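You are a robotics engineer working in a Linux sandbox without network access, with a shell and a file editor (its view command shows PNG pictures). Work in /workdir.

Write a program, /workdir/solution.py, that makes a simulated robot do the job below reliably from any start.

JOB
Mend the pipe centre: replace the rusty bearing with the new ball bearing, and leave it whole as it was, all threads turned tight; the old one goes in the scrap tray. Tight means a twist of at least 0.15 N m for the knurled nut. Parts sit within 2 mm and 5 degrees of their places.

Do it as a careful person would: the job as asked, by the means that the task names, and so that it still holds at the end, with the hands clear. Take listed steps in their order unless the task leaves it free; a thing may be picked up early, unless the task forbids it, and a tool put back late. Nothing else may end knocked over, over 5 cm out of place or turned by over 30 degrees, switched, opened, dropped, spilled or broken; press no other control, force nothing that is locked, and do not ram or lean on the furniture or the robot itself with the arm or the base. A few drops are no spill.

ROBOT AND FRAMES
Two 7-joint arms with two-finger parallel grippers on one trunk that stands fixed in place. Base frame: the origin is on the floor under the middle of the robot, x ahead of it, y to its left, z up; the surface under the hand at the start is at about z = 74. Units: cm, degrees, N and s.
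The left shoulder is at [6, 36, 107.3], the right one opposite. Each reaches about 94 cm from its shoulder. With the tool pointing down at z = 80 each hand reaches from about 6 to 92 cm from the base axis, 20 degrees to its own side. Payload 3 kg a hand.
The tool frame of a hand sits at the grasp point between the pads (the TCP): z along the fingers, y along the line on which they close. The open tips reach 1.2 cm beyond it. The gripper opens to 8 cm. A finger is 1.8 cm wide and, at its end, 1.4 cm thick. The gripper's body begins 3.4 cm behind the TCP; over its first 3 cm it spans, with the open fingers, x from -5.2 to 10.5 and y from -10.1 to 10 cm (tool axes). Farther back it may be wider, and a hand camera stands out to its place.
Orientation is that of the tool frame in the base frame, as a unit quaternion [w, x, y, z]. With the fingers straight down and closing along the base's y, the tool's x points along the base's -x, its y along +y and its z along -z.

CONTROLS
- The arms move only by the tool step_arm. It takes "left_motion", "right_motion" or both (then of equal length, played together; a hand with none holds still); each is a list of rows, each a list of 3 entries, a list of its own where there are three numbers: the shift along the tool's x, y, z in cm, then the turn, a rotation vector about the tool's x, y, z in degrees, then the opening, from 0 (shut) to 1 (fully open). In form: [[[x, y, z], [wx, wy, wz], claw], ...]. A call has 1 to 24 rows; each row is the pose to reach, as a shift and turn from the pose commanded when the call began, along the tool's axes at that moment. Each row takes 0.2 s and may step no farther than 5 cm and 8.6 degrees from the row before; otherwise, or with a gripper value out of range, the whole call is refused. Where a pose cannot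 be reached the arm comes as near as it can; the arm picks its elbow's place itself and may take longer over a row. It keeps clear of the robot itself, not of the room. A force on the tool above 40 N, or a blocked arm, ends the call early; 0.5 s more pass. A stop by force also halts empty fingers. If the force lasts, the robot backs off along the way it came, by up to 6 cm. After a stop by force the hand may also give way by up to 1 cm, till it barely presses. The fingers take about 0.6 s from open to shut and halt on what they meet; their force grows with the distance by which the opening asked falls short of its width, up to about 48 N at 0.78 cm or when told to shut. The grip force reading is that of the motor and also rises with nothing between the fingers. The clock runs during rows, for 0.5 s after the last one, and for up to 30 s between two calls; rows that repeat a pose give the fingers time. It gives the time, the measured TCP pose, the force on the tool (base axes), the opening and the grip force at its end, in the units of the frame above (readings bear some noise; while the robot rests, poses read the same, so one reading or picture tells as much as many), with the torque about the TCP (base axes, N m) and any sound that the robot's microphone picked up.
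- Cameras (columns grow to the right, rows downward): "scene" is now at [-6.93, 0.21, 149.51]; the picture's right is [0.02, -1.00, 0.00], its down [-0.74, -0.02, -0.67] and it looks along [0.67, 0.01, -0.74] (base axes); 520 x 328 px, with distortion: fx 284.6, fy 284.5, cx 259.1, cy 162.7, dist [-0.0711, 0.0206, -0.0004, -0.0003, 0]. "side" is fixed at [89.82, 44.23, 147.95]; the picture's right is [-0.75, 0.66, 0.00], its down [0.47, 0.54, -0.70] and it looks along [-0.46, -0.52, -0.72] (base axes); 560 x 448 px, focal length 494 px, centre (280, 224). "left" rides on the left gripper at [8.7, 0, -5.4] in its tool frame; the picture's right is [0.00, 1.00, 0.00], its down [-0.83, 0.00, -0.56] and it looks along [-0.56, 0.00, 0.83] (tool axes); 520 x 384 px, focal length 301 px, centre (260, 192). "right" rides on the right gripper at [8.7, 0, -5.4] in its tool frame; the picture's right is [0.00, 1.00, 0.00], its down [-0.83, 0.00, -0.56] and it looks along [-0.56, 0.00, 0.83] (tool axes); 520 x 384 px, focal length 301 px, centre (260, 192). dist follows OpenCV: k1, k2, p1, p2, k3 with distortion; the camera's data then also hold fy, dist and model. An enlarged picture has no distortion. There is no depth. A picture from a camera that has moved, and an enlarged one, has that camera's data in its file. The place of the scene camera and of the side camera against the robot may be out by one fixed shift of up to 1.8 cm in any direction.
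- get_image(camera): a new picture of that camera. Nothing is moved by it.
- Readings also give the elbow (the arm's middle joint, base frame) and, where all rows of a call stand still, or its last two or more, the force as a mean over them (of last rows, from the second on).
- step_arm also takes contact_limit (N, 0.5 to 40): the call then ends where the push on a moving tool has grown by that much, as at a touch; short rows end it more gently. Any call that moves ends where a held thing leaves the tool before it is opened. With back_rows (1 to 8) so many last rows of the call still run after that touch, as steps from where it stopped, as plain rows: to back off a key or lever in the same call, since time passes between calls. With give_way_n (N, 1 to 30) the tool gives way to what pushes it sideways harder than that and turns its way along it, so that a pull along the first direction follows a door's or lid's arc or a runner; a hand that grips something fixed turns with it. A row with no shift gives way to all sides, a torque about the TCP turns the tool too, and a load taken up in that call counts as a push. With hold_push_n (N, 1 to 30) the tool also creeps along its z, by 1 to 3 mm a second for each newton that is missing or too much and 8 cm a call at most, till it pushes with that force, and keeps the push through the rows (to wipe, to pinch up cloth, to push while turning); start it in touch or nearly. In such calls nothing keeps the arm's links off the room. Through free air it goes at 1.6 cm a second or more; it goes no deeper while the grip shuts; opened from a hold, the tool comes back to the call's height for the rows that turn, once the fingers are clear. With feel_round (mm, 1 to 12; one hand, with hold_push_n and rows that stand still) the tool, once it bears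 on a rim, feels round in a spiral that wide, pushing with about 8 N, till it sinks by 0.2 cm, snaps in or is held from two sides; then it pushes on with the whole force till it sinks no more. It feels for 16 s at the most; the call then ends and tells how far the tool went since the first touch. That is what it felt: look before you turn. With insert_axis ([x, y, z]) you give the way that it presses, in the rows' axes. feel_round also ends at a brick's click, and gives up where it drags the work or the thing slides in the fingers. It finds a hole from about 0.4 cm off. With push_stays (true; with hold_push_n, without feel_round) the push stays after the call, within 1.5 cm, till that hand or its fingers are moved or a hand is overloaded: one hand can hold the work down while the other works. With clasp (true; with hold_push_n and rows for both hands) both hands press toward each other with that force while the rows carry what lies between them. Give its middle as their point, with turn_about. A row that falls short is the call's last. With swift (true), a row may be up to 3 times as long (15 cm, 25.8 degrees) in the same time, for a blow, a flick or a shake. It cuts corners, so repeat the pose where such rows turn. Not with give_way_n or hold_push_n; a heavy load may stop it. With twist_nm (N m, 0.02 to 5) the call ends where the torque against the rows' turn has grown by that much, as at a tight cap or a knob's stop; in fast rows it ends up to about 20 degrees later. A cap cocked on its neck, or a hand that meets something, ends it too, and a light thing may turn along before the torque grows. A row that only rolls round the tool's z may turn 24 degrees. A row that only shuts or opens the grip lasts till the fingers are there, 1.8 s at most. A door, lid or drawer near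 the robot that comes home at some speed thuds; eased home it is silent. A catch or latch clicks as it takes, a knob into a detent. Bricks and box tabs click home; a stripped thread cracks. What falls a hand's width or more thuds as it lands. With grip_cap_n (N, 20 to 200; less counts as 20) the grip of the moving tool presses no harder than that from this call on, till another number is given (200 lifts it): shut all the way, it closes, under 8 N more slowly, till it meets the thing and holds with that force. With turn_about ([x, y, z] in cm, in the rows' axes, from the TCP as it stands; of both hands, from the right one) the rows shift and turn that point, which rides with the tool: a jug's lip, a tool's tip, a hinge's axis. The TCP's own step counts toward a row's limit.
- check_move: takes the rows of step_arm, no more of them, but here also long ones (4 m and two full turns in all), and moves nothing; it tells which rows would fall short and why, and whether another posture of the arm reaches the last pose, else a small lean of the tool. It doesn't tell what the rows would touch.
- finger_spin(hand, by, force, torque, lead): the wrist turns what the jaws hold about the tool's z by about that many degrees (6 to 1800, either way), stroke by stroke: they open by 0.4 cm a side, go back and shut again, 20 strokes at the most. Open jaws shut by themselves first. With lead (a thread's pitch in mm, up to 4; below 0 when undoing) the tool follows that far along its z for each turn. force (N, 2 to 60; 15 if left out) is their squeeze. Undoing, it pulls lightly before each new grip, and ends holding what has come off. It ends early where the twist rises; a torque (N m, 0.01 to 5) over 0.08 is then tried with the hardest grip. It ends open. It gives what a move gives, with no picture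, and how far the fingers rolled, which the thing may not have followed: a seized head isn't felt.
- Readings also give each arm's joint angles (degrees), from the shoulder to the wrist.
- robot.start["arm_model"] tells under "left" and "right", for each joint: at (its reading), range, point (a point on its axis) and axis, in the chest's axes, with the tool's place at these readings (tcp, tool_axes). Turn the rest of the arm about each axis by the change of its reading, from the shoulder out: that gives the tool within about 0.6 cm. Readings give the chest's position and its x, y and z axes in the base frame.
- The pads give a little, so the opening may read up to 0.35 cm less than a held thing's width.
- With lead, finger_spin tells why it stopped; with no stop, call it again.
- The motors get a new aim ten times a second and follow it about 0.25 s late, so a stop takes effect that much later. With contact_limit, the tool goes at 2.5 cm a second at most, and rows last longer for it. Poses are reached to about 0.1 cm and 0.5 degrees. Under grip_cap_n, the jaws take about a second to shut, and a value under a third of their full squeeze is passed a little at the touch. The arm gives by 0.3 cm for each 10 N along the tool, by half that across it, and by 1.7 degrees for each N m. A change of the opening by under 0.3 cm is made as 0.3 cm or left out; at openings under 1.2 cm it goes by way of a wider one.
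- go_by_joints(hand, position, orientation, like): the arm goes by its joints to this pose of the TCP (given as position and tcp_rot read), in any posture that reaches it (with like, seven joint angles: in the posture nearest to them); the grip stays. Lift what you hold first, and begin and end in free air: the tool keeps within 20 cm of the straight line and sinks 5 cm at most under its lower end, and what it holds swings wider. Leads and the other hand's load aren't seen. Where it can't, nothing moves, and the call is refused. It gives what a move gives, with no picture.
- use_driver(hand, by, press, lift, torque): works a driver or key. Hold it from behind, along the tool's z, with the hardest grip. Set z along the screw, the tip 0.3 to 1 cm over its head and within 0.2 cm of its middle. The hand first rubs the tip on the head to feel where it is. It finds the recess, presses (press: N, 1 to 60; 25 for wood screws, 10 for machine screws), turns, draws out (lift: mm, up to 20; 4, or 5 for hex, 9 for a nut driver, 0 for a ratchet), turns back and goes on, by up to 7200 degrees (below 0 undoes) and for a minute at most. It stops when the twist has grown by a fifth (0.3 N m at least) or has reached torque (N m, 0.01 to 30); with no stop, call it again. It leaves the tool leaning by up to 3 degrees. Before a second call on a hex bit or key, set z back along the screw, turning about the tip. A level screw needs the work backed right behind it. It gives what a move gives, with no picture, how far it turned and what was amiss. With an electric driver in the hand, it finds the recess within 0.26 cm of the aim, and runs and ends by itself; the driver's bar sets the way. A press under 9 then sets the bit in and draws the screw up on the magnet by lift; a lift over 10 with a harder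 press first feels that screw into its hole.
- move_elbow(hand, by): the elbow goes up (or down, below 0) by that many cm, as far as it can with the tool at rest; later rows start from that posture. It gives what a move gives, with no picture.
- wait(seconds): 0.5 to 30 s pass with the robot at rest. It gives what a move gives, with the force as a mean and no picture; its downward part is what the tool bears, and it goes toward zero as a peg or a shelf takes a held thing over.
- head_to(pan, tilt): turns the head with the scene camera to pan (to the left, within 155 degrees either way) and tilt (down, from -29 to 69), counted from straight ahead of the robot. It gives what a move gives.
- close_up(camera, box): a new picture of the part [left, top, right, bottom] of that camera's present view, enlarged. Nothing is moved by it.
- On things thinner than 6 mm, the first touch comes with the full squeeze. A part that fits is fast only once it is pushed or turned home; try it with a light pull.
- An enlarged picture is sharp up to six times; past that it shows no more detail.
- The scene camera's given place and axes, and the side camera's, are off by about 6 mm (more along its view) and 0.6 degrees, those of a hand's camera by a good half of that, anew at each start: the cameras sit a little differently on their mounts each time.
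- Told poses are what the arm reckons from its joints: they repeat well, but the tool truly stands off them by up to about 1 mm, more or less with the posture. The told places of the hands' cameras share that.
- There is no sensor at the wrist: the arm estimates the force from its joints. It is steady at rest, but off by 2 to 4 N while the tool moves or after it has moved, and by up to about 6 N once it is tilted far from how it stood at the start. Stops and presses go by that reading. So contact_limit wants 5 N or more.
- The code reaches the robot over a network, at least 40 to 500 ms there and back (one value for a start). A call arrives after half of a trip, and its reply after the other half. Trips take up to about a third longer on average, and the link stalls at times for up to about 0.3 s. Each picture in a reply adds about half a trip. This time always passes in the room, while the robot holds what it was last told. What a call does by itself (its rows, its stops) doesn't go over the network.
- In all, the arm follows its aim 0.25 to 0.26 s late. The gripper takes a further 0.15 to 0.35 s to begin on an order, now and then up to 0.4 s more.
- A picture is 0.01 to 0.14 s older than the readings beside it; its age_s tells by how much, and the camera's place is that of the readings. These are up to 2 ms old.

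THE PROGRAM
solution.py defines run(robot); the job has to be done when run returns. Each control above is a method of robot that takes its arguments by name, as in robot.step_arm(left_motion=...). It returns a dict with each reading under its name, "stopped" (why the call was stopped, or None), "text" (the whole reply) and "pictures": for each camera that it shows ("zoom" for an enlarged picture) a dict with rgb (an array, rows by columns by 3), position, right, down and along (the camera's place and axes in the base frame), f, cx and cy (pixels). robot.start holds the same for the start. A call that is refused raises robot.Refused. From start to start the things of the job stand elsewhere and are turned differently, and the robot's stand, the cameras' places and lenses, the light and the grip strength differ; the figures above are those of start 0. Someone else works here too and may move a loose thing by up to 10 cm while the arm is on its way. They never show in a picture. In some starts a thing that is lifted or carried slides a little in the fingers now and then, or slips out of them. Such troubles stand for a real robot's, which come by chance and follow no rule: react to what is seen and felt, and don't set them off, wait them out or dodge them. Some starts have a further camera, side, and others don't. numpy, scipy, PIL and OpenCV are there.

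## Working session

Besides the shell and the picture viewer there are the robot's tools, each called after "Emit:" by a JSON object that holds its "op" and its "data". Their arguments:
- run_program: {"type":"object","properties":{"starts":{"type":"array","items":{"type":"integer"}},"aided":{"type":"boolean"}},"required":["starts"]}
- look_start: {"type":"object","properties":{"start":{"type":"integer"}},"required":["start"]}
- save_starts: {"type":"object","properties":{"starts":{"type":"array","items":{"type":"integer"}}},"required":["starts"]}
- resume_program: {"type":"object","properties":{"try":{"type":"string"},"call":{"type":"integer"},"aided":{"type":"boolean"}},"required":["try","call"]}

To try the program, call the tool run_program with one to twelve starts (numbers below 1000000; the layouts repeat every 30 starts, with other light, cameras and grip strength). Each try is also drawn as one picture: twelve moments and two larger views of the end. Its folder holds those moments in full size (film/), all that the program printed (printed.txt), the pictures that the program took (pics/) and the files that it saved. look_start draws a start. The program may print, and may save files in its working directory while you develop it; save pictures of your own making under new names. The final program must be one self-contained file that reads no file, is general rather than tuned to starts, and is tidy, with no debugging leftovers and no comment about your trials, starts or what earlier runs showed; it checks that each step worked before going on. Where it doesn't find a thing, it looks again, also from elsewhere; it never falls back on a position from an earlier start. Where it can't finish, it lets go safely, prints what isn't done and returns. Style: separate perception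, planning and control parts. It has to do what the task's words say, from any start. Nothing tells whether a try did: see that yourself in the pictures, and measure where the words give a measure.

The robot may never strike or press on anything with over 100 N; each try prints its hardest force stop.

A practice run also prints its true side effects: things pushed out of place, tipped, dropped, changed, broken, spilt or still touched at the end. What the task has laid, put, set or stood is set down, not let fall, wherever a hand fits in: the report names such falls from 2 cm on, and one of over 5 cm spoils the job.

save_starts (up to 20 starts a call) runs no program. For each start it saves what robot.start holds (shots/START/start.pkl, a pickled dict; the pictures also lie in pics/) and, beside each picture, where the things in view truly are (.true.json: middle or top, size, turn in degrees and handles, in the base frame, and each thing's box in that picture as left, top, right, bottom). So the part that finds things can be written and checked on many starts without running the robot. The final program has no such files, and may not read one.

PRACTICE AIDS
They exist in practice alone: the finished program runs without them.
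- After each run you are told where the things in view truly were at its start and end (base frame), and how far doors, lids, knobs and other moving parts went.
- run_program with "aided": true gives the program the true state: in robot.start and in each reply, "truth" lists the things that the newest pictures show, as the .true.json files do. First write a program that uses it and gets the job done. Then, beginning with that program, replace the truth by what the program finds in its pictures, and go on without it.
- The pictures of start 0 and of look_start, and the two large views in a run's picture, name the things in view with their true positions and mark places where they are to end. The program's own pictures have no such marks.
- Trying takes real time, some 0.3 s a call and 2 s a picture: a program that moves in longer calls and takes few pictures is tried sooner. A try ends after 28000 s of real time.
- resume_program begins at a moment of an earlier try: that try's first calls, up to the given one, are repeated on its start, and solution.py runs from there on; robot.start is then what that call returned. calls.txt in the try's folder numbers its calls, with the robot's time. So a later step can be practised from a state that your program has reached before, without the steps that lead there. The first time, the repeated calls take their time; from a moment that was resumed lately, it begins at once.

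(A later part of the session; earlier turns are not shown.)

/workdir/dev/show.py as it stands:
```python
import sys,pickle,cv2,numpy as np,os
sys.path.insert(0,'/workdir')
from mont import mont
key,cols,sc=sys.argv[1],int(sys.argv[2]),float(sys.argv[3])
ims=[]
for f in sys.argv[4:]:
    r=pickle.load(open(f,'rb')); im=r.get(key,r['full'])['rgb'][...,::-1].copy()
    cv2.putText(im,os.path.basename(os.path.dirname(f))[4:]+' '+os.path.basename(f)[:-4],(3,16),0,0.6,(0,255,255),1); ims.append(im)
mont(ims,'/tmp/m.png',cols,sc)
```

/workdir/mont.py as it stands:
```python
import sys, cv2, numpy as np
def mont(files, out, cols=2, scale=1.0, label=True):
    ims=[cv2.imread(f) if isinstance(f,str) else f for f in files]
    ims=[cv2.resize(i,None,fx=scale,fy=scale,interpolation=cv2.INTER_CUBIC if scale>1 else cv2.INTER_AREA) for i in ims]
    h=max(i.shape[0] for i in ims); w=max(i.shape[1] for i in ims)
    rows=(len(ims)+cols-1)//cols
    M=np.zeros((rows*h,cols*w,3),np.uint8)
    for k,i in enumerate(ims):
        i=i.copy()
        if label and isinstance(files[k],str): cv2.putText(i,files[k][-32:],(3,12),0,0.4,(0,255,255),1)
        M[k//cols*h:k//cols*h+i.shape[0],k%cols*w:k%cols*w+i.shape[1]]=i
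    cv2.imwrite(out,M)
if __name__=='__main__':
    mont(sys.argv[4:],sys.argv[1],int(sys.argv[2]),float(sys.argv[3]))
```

View /tmp/m1.png

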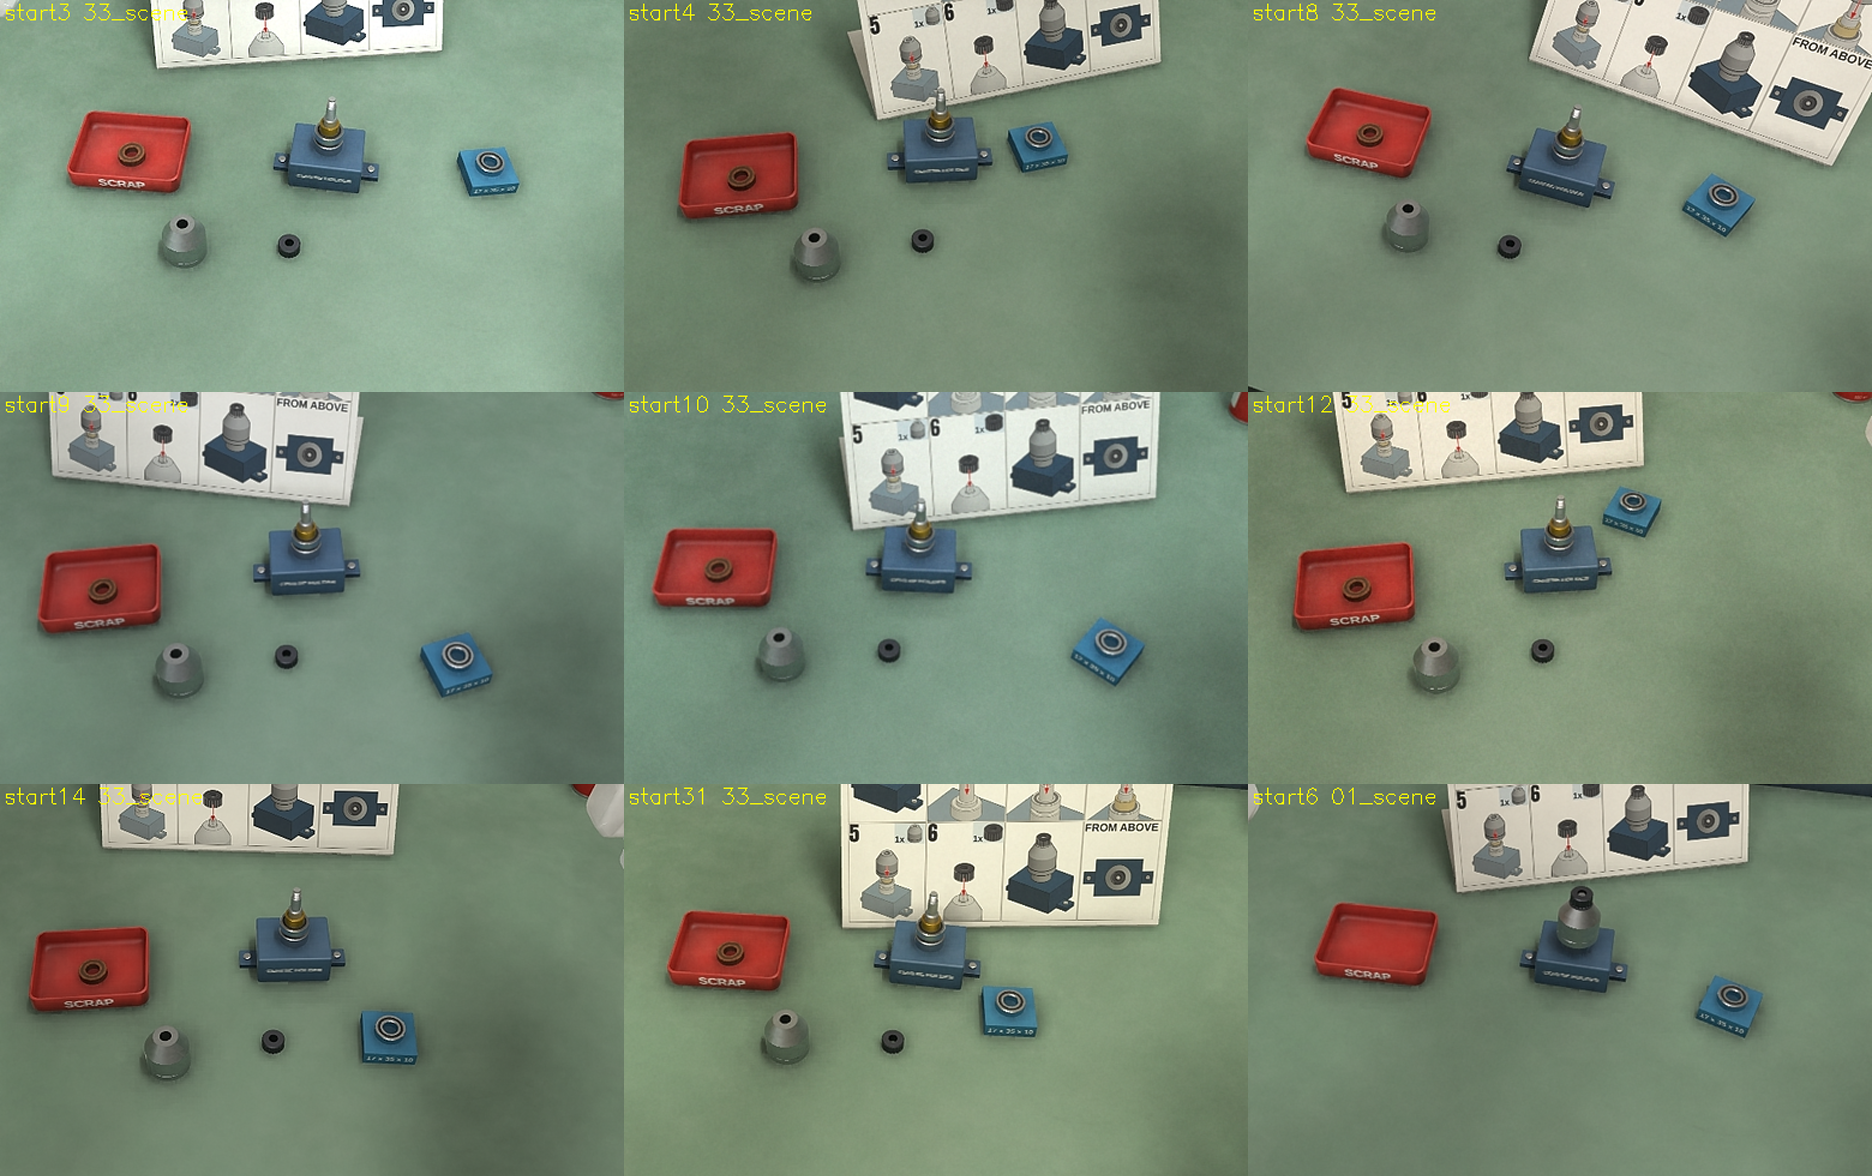

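View /tmp/m.png

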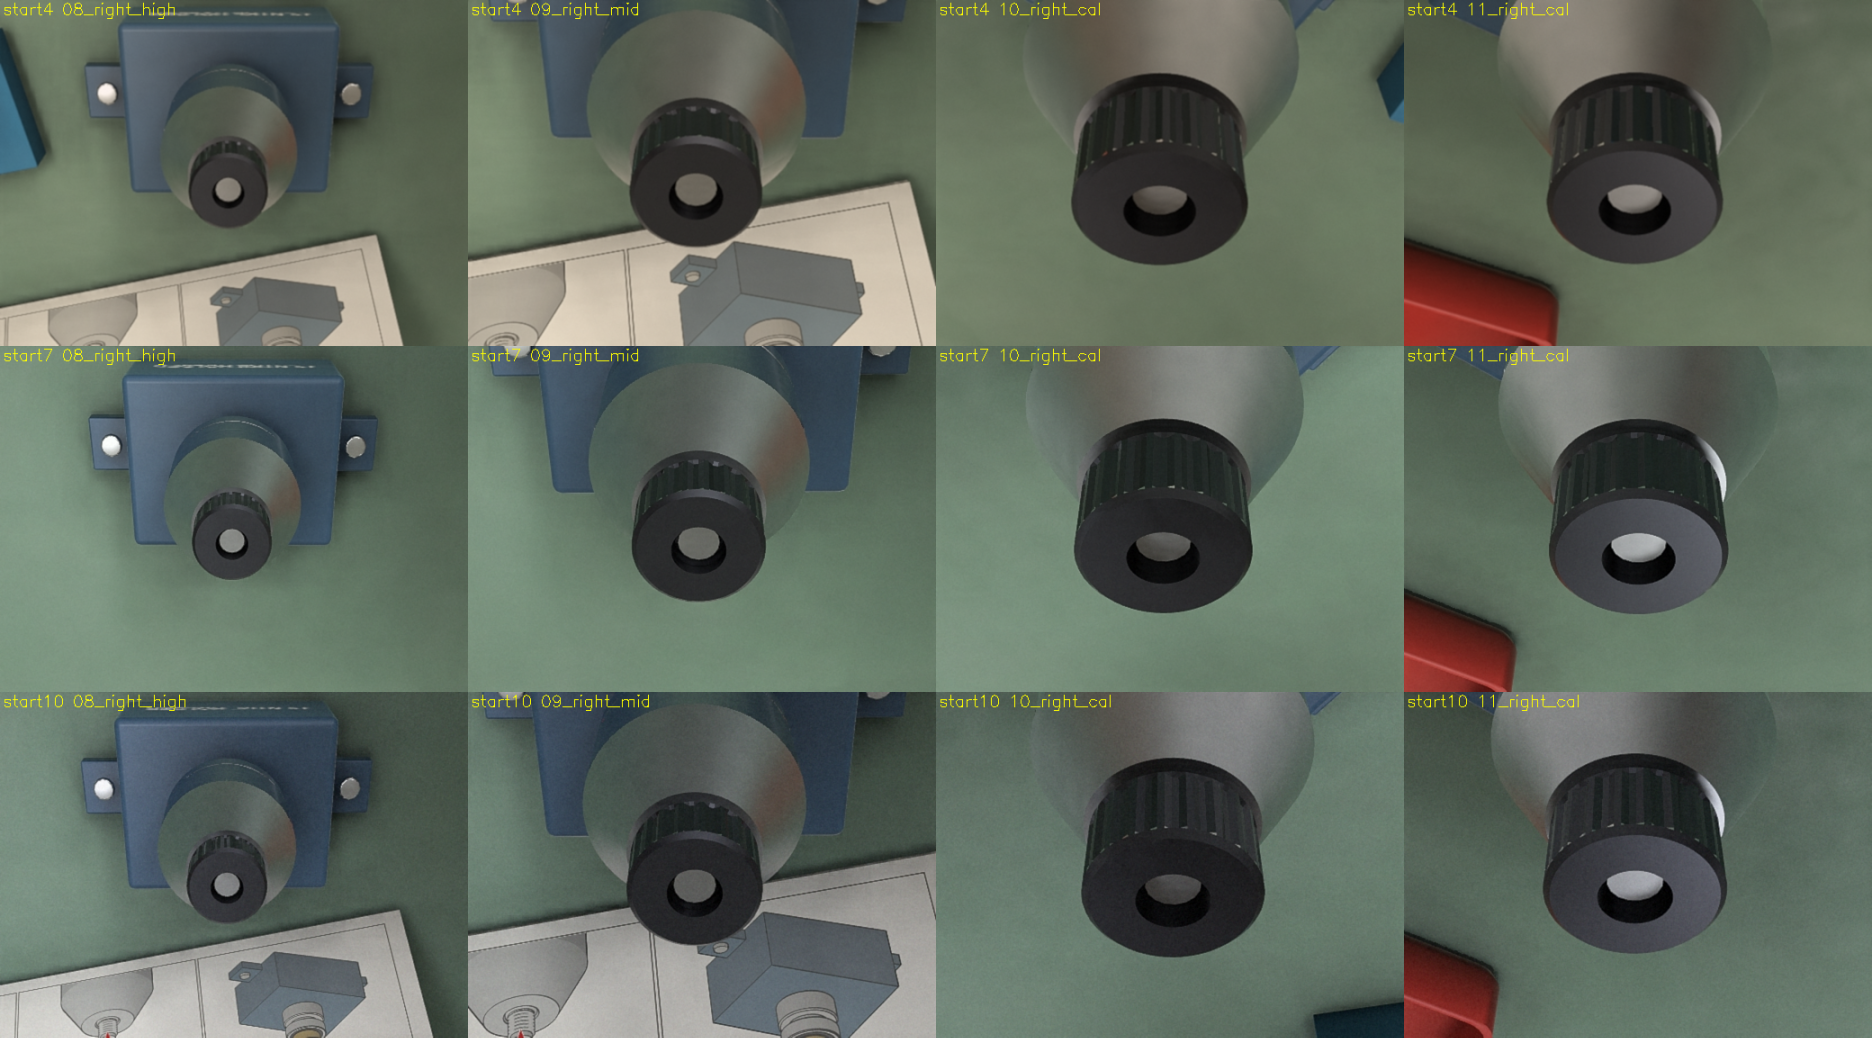

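```bash
cd /workdir; python3 dev/show.py zoom 5 0.72 /workdir/runs/012_start{4,10}/{15,17,19,20,22,24,26,27,30,32,34,35,37,38,44}_*.pkl; cp /tmp/m.png /tmp/m1.png;  python3 dev/show.py full 4 0.9 /workdir/runs/012_start7/{08,15,19,22,26,30,34,35,37,40,41,46}_*.pkl
```

```text
(no output)
```

View /tmp/m1.png

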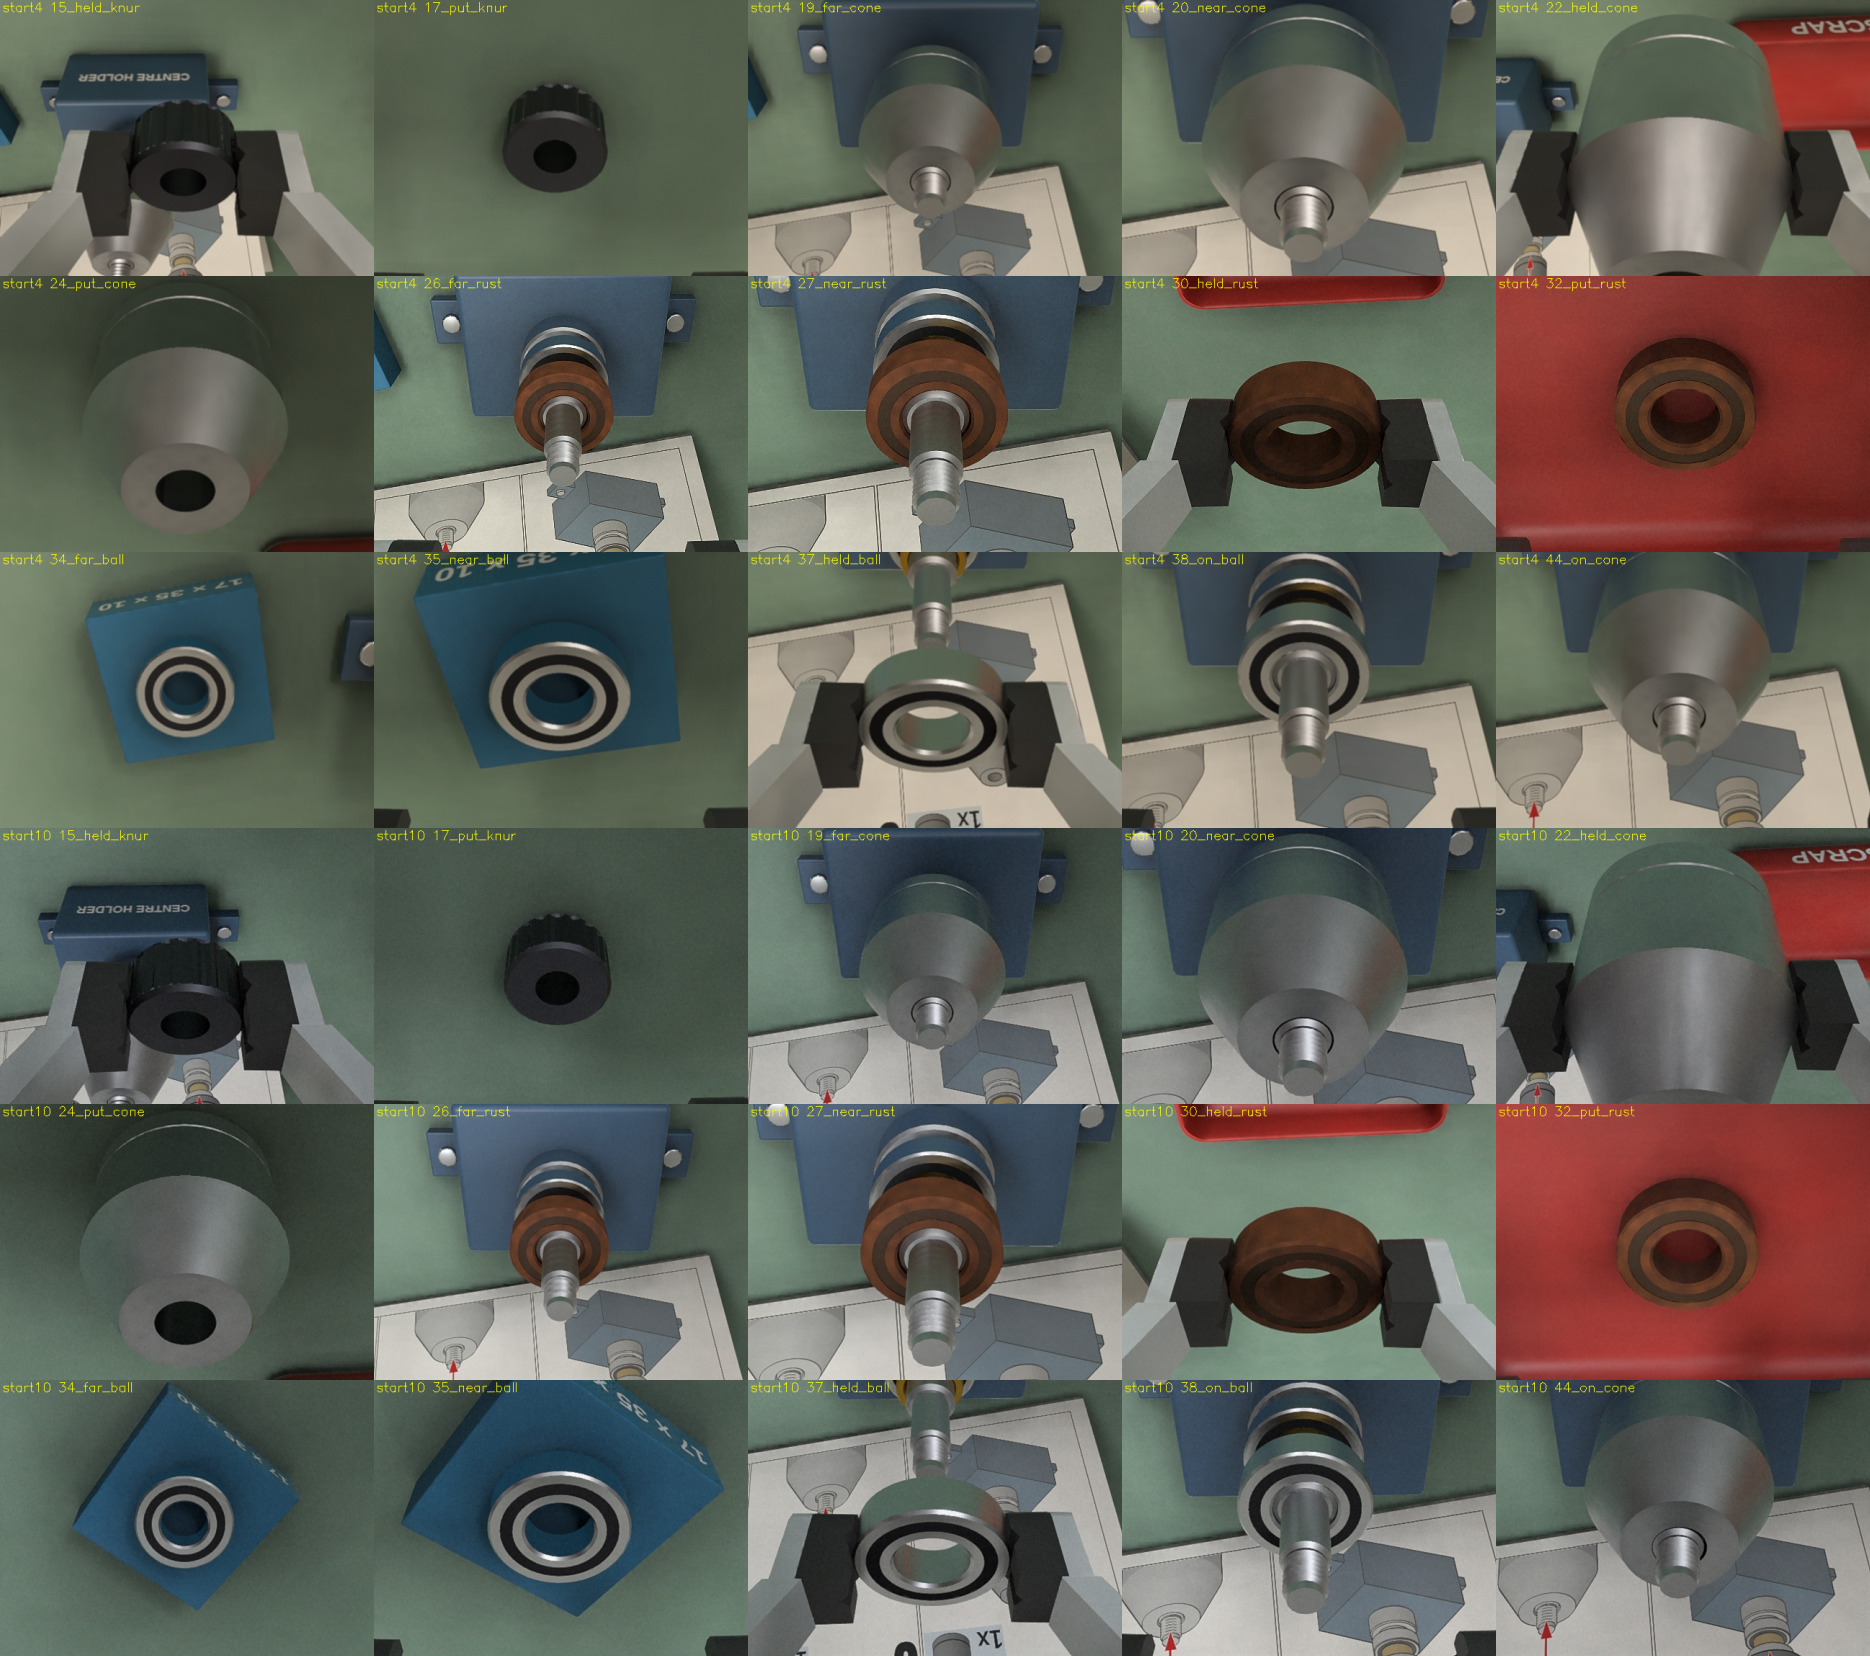

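View /tmp/m.png

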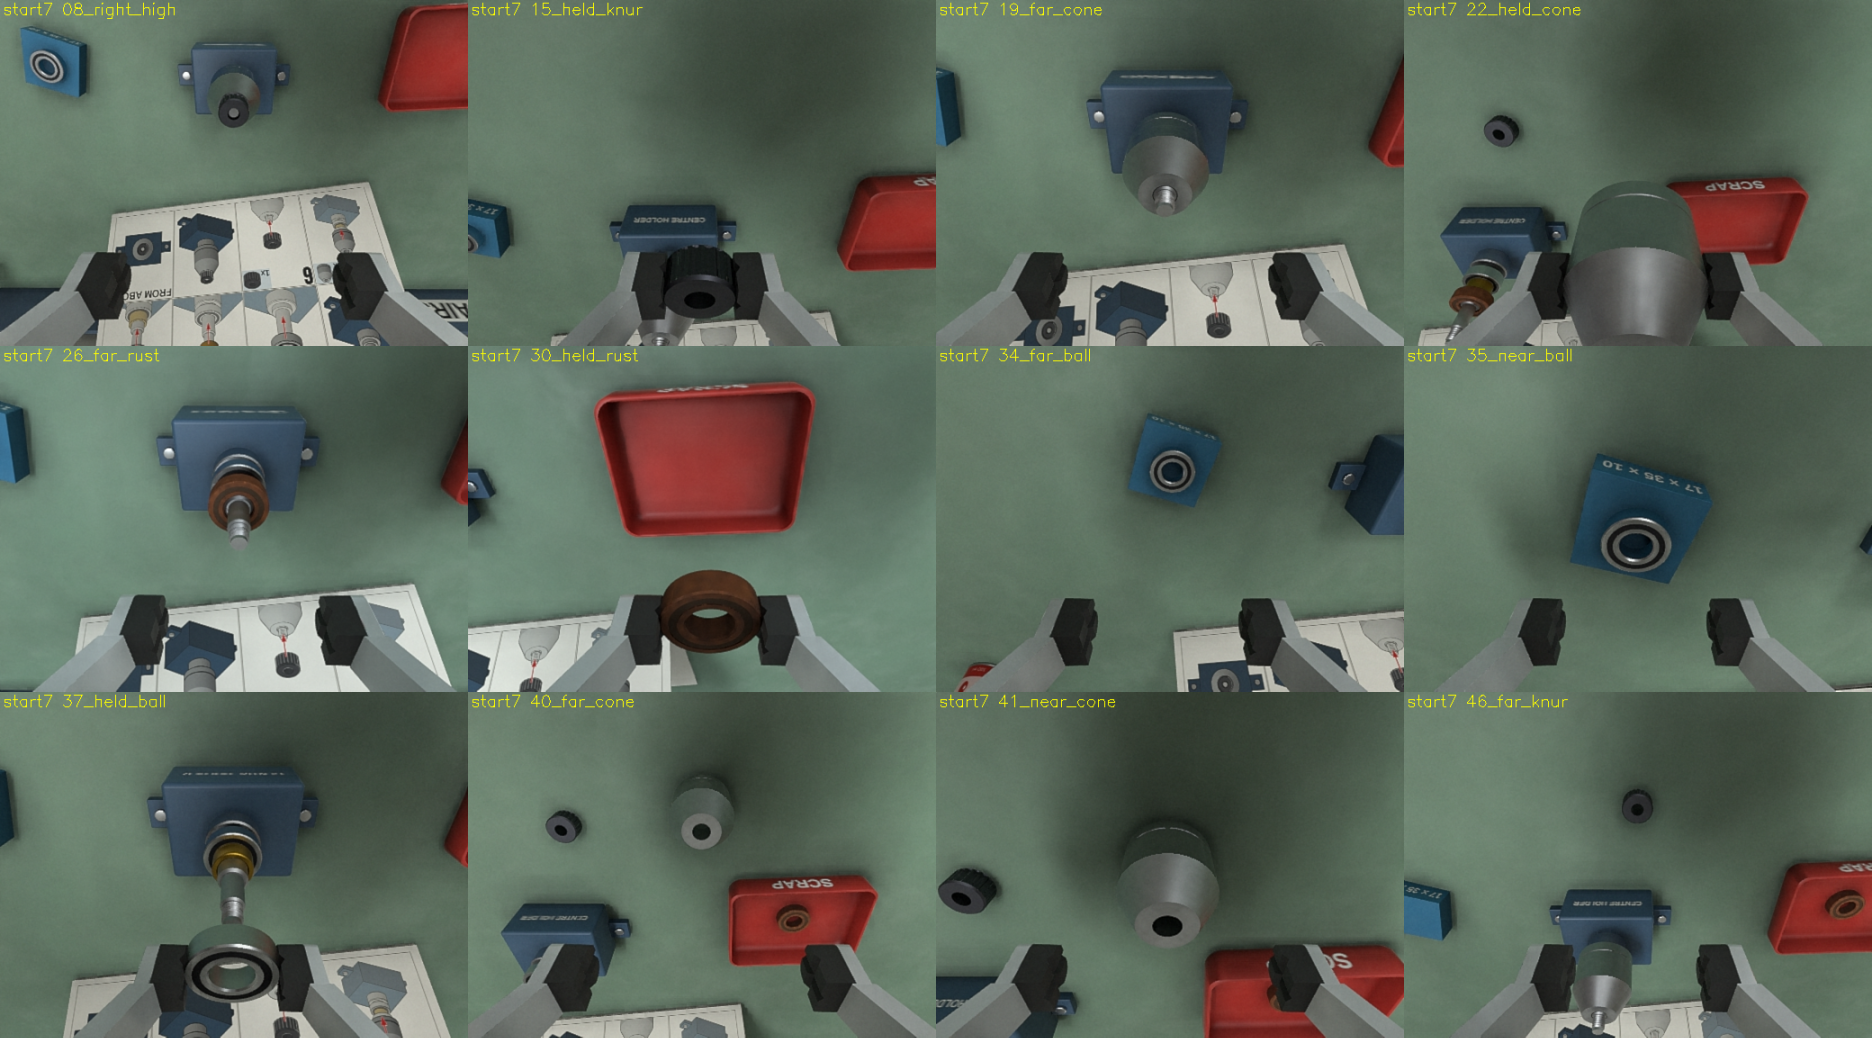

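```bash
cd /workdir; ls runs/012_start9/*.pkl | tail -8; python3 dev/show.py full 4 0.9 /workdir/runs/012_start9/{46,47,48,49}_*.pkl /workdir/runs/012_start6/{14,15,16,17}_*.pkl; tail -32 runs/012_start9/printed.txt | cut -c1-230; python3 - <<'E'
import pickle,glob,numpy as np
for d in sorted(glob.glob('runs/01[12]_start*')):
    last={}
    for f in sorted(glob.glob(d+'/*.pkl')):
        r=pickle.load(open(f,'rb'))
        for t in r['truth']:
            if t['name'] in('scrap tray','bearing carton'):
                c=np.array(t['centre'])
                if t['name'] in last and np.linalg.norm(c-last[t['name']])>0.25: print(d,f[-18:],t['name'],last[t['name']],c)
                last[t['name']]=c
E
```

```text
runs/012_start9/43_held_cone.pkl
runs/012_start9/44_on_cone.pkl
runs/012_start9/45_scene.pkl
runs/012_start9/46_far_knur.pkl
runs/012_start9/47_near_knur.pkl
runs/012_start9/48_grip_knur.pkl
runs/012_start9/49_lost.pkl
runs/012_start9/50_scene.pkl
   INHAND grip_cone cone head (array([0.03, 0.02, 0.73]), 0) w 5.0
[lift] t=394.6 p=[42.09  9.96 91.46] rv=[-0.11 -0.11  0.11] w=5.0 g=38.8 F=[-1.1 -0.9 -3.6] T=[ 0.2  -0.22  0.13] 
[carry] t=396.8 p=[56.97 -5.01 91.51] rv=[ 0.    0.   -0.23] w=5.0 g=38.6 F=[-1.4 -2.3 -3.3] T=[ 0.29 -0.25  0.  ] 
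   INHAND held_cone cone head (array([-0.03,  0.01,  0.81]), 0) w 5.0
[onto] t=398.5 p=[56.97 -4.98 90.4 ] rv=[ 0.   -0.11  0.34] w=5.0 g=39.1 F=[ 0.5 -2.4 -4.1] T=[ 0.33 -0.15  0.13] 
[down] t=401.1 p=[56.88 -4.97 87.39] rv=[ 0.   -0.11  0.34] w=5.0 g=38.7 F=[-1.2 -1.3 -3.7] T=[ 0.14 -0.24  0.22] 
[seat] t=406.0 p=[56.98 -5.   83.63] rv=[ 0.   -0.11  0.34] w=5.0 g=38.8 F=[ 0.4 -3.1  1.6] T=[0.21 0.05 0.17] 
   SHORT -0.030000000000015348
   FIND knurled nut {'name': 'knurled nut', 'centre': [43.9, -2.0, 74.7], 'size': [2.6, 2.6, 1.4], 'yaw': 85.0, 'tilt': 0, 'foot_top_z': [74.0, 75.4]}
   SEEN [43.9, -2.0, 74.7]
   SEEN [41.4, 2.9, 74.7]
[at] t=426.2 p=[41.42  2.83 75.29] rv=[ 0.   -0.11  0.34] w=4.77 g=0.1 F=[-0.7 -2.  -2. ] T=[ 0.29 -0.16  0.15] 
[shut] t=428.1 p=[41.43  2.84 75.31] rv=[ 0.   -0.11  0.34] w=1.41 g=39.4 F=[-0.8 -1.9 -1.5] T=[ 0.26 -0.17  0.15] 
   INHAND grip_knur knurled nut (array([0.33, 0.06, 0.01]), 90) w 1.41
[lift] t=433.5 p=[41.47  2.86 89.63] rv=[ 0.   -0.11  0.34] w=1.41 g=39.3 F=[-1.5 -0.3 -3.1] T=[ 0.1  -0.28  0.09] 
   LOST knurled nut [41.47  2.86 89.63]
   FIND knurled nut {'name': 'knurled nut', 'centre': [41.5, -42.0, 104.9], 'size': [2.6, 2.6, 1.4], 'yaw': -1.0, 'tilt': 90, 'foot_top_z': [103.3, 106.5]}
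Traceback (most recent call last):
  File "solution.py", line 189, in run
    retry(robot,a,'knurled nut',S,lambda:fit('knurled nut',86.5,89.7))
    ~~~~~^^^^^^^^^^^^^^^^^^^^^^^^^^^^^^^^^^^^^^^^^^^^^^^^^^^^^^^^^^^^^
  File "solution.py", line 160, in retry
    if not held: pick(robot,a,name,find(robot,a,name),S)
                                   ~~~~^^^^^^^^^^^^^^
  File "solution.py", line 127, in find
    if t is None or t['tilt']>10: raise RuntimeError('cannot')
                                  ^^^^^^^^^^^^^^^^^^^^^^^^^^^^
RuntimeError: cannot
```

View /tmp/m.png

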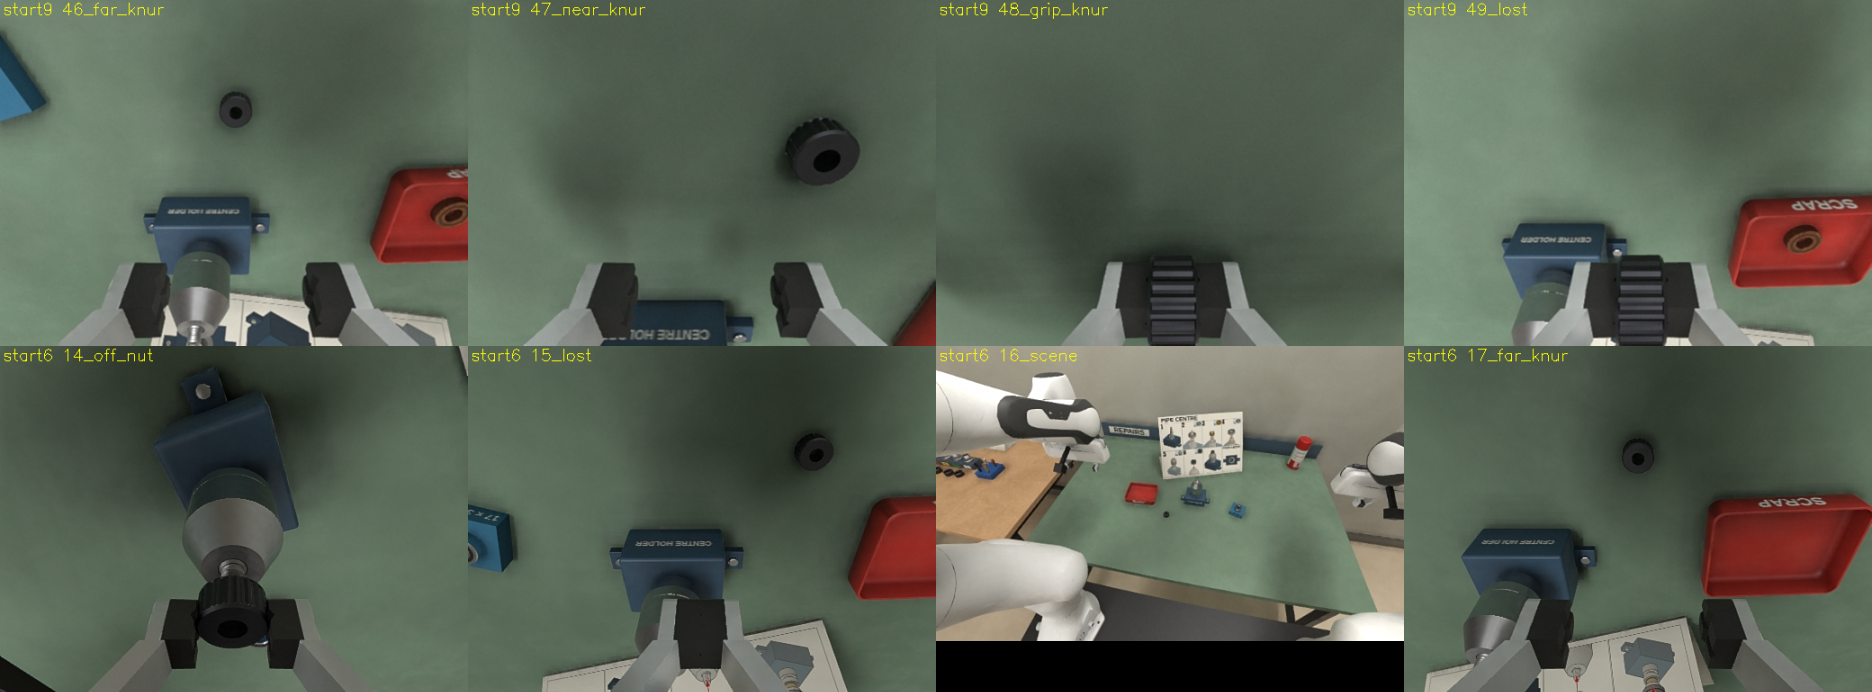

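```bash
cd /workdir/runs; for d in 012_start{3,4,5,7,10,11}; do echo "== $d"; grep -E "^\[(twist|more|wait|open|centre)\]" $d/printed.txt | sed -E 's/^\[([a-z]+)\].*w=([0-9.]+) g=([0-9.]+) F=(.*) T=\[.* (-?[0-9.]+) *\]/\1 w\2 Tz \5;/' | tr '\n' ' '; echo; grep -E "^\[(seat|touch)\]" $d/printed.txt | sed -E 's/^\[([a-z]+)\].* p=(\[[^]]*\]).*F=(\[[^]]*\]).*/\1 \2 \3;/' | tr '\n' ' '; echo; done; grep -B1 -A3 -E "^\[spin\]" 012_start4/printed.txt | cut -c1-330 | head -40
```

```text
== 012_start3
centre w3.89 Tz 0.09;  twist w2.47 Tz 0.01;  twist w2.47 Tz 0.06;  twist w2.47 Tz 0.07;  more w2.47 Tz 0.54;  more w2.47 Tz 0.37;  more w2.5 Tz 0.26;  wait w2.5 Tz 0.22;  open w4.39 Tz -0.07;  wait w4.39 Tz -0.08;  
touch [44.    8.05 75.37] [ 0.4 -1.6  0.2]; touch [42.   20.   77.24] [-0.9 -1.9 -1.8]; touch [54.99 29.95 75.68] [ 1.1  2.2 -1. ]; seat [57.03  4.95 84.6 ] [-0.6 -0.2 -0.5]; seat [56.97  4.93 83.6 ] [-1.9 -2.7  3.6]; seat [56.93  4.91 87.83] [-1.8 -2.1  7.1]; 
== 012_start4
centre w3.89 Tz 0.03;  twist w2.45 Tz -0.1;  twist w2.45 Tz -0.04;  twist w2.45 Tz 0.03;  more w2.45 Tz 0.66;  more w2.48 Tz 0.53;  more w2.48 Tz 0.45;  wait w2.48 Tz 0.39;  open w4.39 Tz 0.12;  wait w4.39 Tz 0.1;  
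touch [44.06 -2.07 75.62] [-0.8 -0.2  1.5]; touch [42.   10.05 77.35] [-1.8  0.9 -2.7]; touch [54.99 20.06 75.72] [0.5 0.1 1. ]; seat [57.   -4.97 84.61] [-0.4  1.  -0.5]; seat [57.07 -5.   83.61] [-3.3 -0.5  4.7]; seat [57.05 -5.   87.83] [-4.7 -2.5  6.4]; 
== 012_start5
centre w3.88 Tz 0.1;  twist w2.51 Tz -0.01;  twist w2.51 Tz -0.02;  twist w2.45 Tz -0.04;  more w2.45 Tz 0.58;  more w2.47 Tz 0.46;  more w2.51 Tz 0.35;  wait w2.51 Tz 0.33;  open w4.41 Tz -0.06;  wait w4.41 Tz -0.07;  
touch [44.01 -7.   75.56] [-0.4  0.3  1.3]; touch [42.01  5.06 77.31] [ 0.3 -0.2 -3.2]; touch [55.   15.04 75.65] [0.9 0.2 0.4]; seat [56.98 -9.92 83.88] [0.2 0.5 1.2]; seat [ 56.95 -10.02  83.54] [-3.1 -1.3  3.8]; seat [57.04 -9.98 87.72] [-4.5 -3.6  6.1]; 
== 012_start7
centre w3.88 Tz 0.21;  twist w2.48 Tz 0.06;  twist w2.45 Tz -0.1;  twist w2.45 Tz -0.15;  more w2.45 Tz 0.24;  more w2.45 Tz 0.34;  more w2.48 Tz 0.41;  wait w2.45 Tz 0.46;  open w4.35 Tz -0.03;  wait w4.35 Tz -0.03;  
touch [48.96  2.98 75.32] [-0.2 -0.6  0.1]; touch [47.06 15.01 77.33] [-0.1 -0.3 -3.4]; touch [60.08 25.06 75.75] [-0.5 -1.2  0.6]; seat [61.96  0.   83.95] [-4.1 -1.4  8.4]; seat [62.08 -0.   83.52] [ 0.  -0.8  1.5]; seat [61.93 -0.04 87.84] [-2.3 -1.6  5. ]; 
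== 012_start10
centre w3.95 Tz 0.04;  twist w2.52 Tz -0.06;  twist w2.52 Tz -0.04;  twist w2.52 Tz 0.13;  more w2.52 Tz 0.07;  more w2.48 Tz -0.05;  more w2.48 Tz 0.07;  wait w2.48 Tz 0.01;  open w4.37 Tz -0.12;  wait w4.37 Tz -0.11;  
touch [44.02  3.02 75.42] [ 0.9 -0.1  0.4]; touch [42.04 15.03 77.35] [-1.1 -0.2 -2.9]; touch [55.04 25.04 75.62] [0.9 0.6 0.3]; seat [57.07 -0.01 83.9 ] [-1.  -2.5  6.3]; seat [56.99  0.   85.33] [ 0.6 -0.3 -5.4]; seat [57.07 -0.03 87.79] [-0.7 -1.4  4.7]; 
== 012_start11
centre w3.88 Tz 0.05;  twist w2.45 Tz 0.13;  twist w2.45 Tz 0.12;  twist w2.45 Tz 0.1;  more w2.45 Tz 0.74;  more w2.49 Tz 0.65;  more w2.51 Tz 0.46;  wait w2.51 Tz 0.48;  open w4.41 Tz 0.13;  wait w4.41 Tz 0.13;  
touch [49.01 -1.98 75.52] [-2.6  0.5  1. ]; touch [46.98 10.01 77.28] [-2.6 -0.4 -2.6]; touch [60.02 19.98 75.75] [-1.6  1.8  1.1]; seat [62.01 -5.   83.9 ] [-2.  -1.3  4.5]; seat [62.05 -4.96 83.92] [-2.2  0.4 -1.2]; seat [61.96 -4.98 87.73] [-4.6 -2.9  5.8]; 
[at nut] t=63.9 p=[57.02 -5.   86.84] rv=[ 0.    0.11 -0.11] w=4.39 g=0.0 F=[-0.9 -0.3  3.3] T=[ 0.03 -0.02  0.08] 
[spin] t=139.4 p=[56.96 -5.05 87.28] rv=[  -0.13   -0.54 -109.79] w=3.96 g=0.2 F=[0.8 1.  0.8] T=[0.   0.1  0.08] 
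      ['fingers rolled: -971.0', 'strokes: 7']
[spin] t=214.7 p=[56.98 -4.99 87.72] rv=[   0.94   -0.13 -109.22] w=3.85 g=0.1 F=[0.4 0.5 0.1] T=[-0.07  0.09 -0.02] 
      ['fingers rolled: -900.0', 'strokes: 6']
[spin] t=246.3 p=[56.92 -4.97 88.33] rv=[   0.94    0.13 -109.38] w=2.45 g=33.2 F=[-0.8 -0.7 -1.1] T=[-0.08 -0.07  0.02] 
      ['fingers rolled: -360.0', 'strokes: 3', 'stopped: it has come off its thread and is still held']
[firm] t=247.3 p=[56.92 -4.97 88.31] rv=[   0.94    0.13 -109.38] w=2.45 g=42.6 F=[-1.  -0.7 -1.2] T=[-0.06 -0.1   0.04] 
   INHAND off_nut knurled nut (array([-0.01,  0.08,  0.61]), 1) w 2.45
--
   SHORT -0.04000000000000625
[spin] t=555.7 p=[56.96 -4.98 87.58] rv=[ -0.52   1.04 -99.98] w=3.89 g=0.0 F=[ 0.4  0.5 -1.2] T=[-0.06  0.   -0.16] 
      ['fingers rolled: 1000.0', 'strokes: 7']
   T knurled nut [57.0, -5.0, 86.8] 155.0 0 [86.1, 87.5]
[spin] t=619.2 p=[56.98 -4.97 87.21] rv=[   0.26    0.92 -100.71] w=3.89 g=0.1 F=[-0.3  0.4  0.1] T=[-0.12 -0.06  0.07] 
      ['fingers rolled: 900.0', 'strokes: 6']
   T knurled nut [57.0, -5.0, 86.4] -25.0 0 [85.7, 87.1]
[spin] t=641.0 p=[57.01 -5.06 87.18] rv=[  0.72   0.72 -60.67] w=3.89 g=0.0 F=[ 1.2 -0.1  0.4] T=[-0.12  0.06 -0.03] 
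      ['fingers rolled: 80.0', 'strokes: 2']
   T knurled nut [57.0, -5.0, 86.4] -105.0 0 [85.7, 87.1]
   INHAND run_nut knurled nut (array([0.04, 0.02, 0.78]), 0) w 3.89
```

```bash
cd /workdir; python3 dev/show.py zoom 3 1.2 /workdir/runs/012_start7/{17,35,37,30,41,48}_*.pkl
```

```text
(no output)
```

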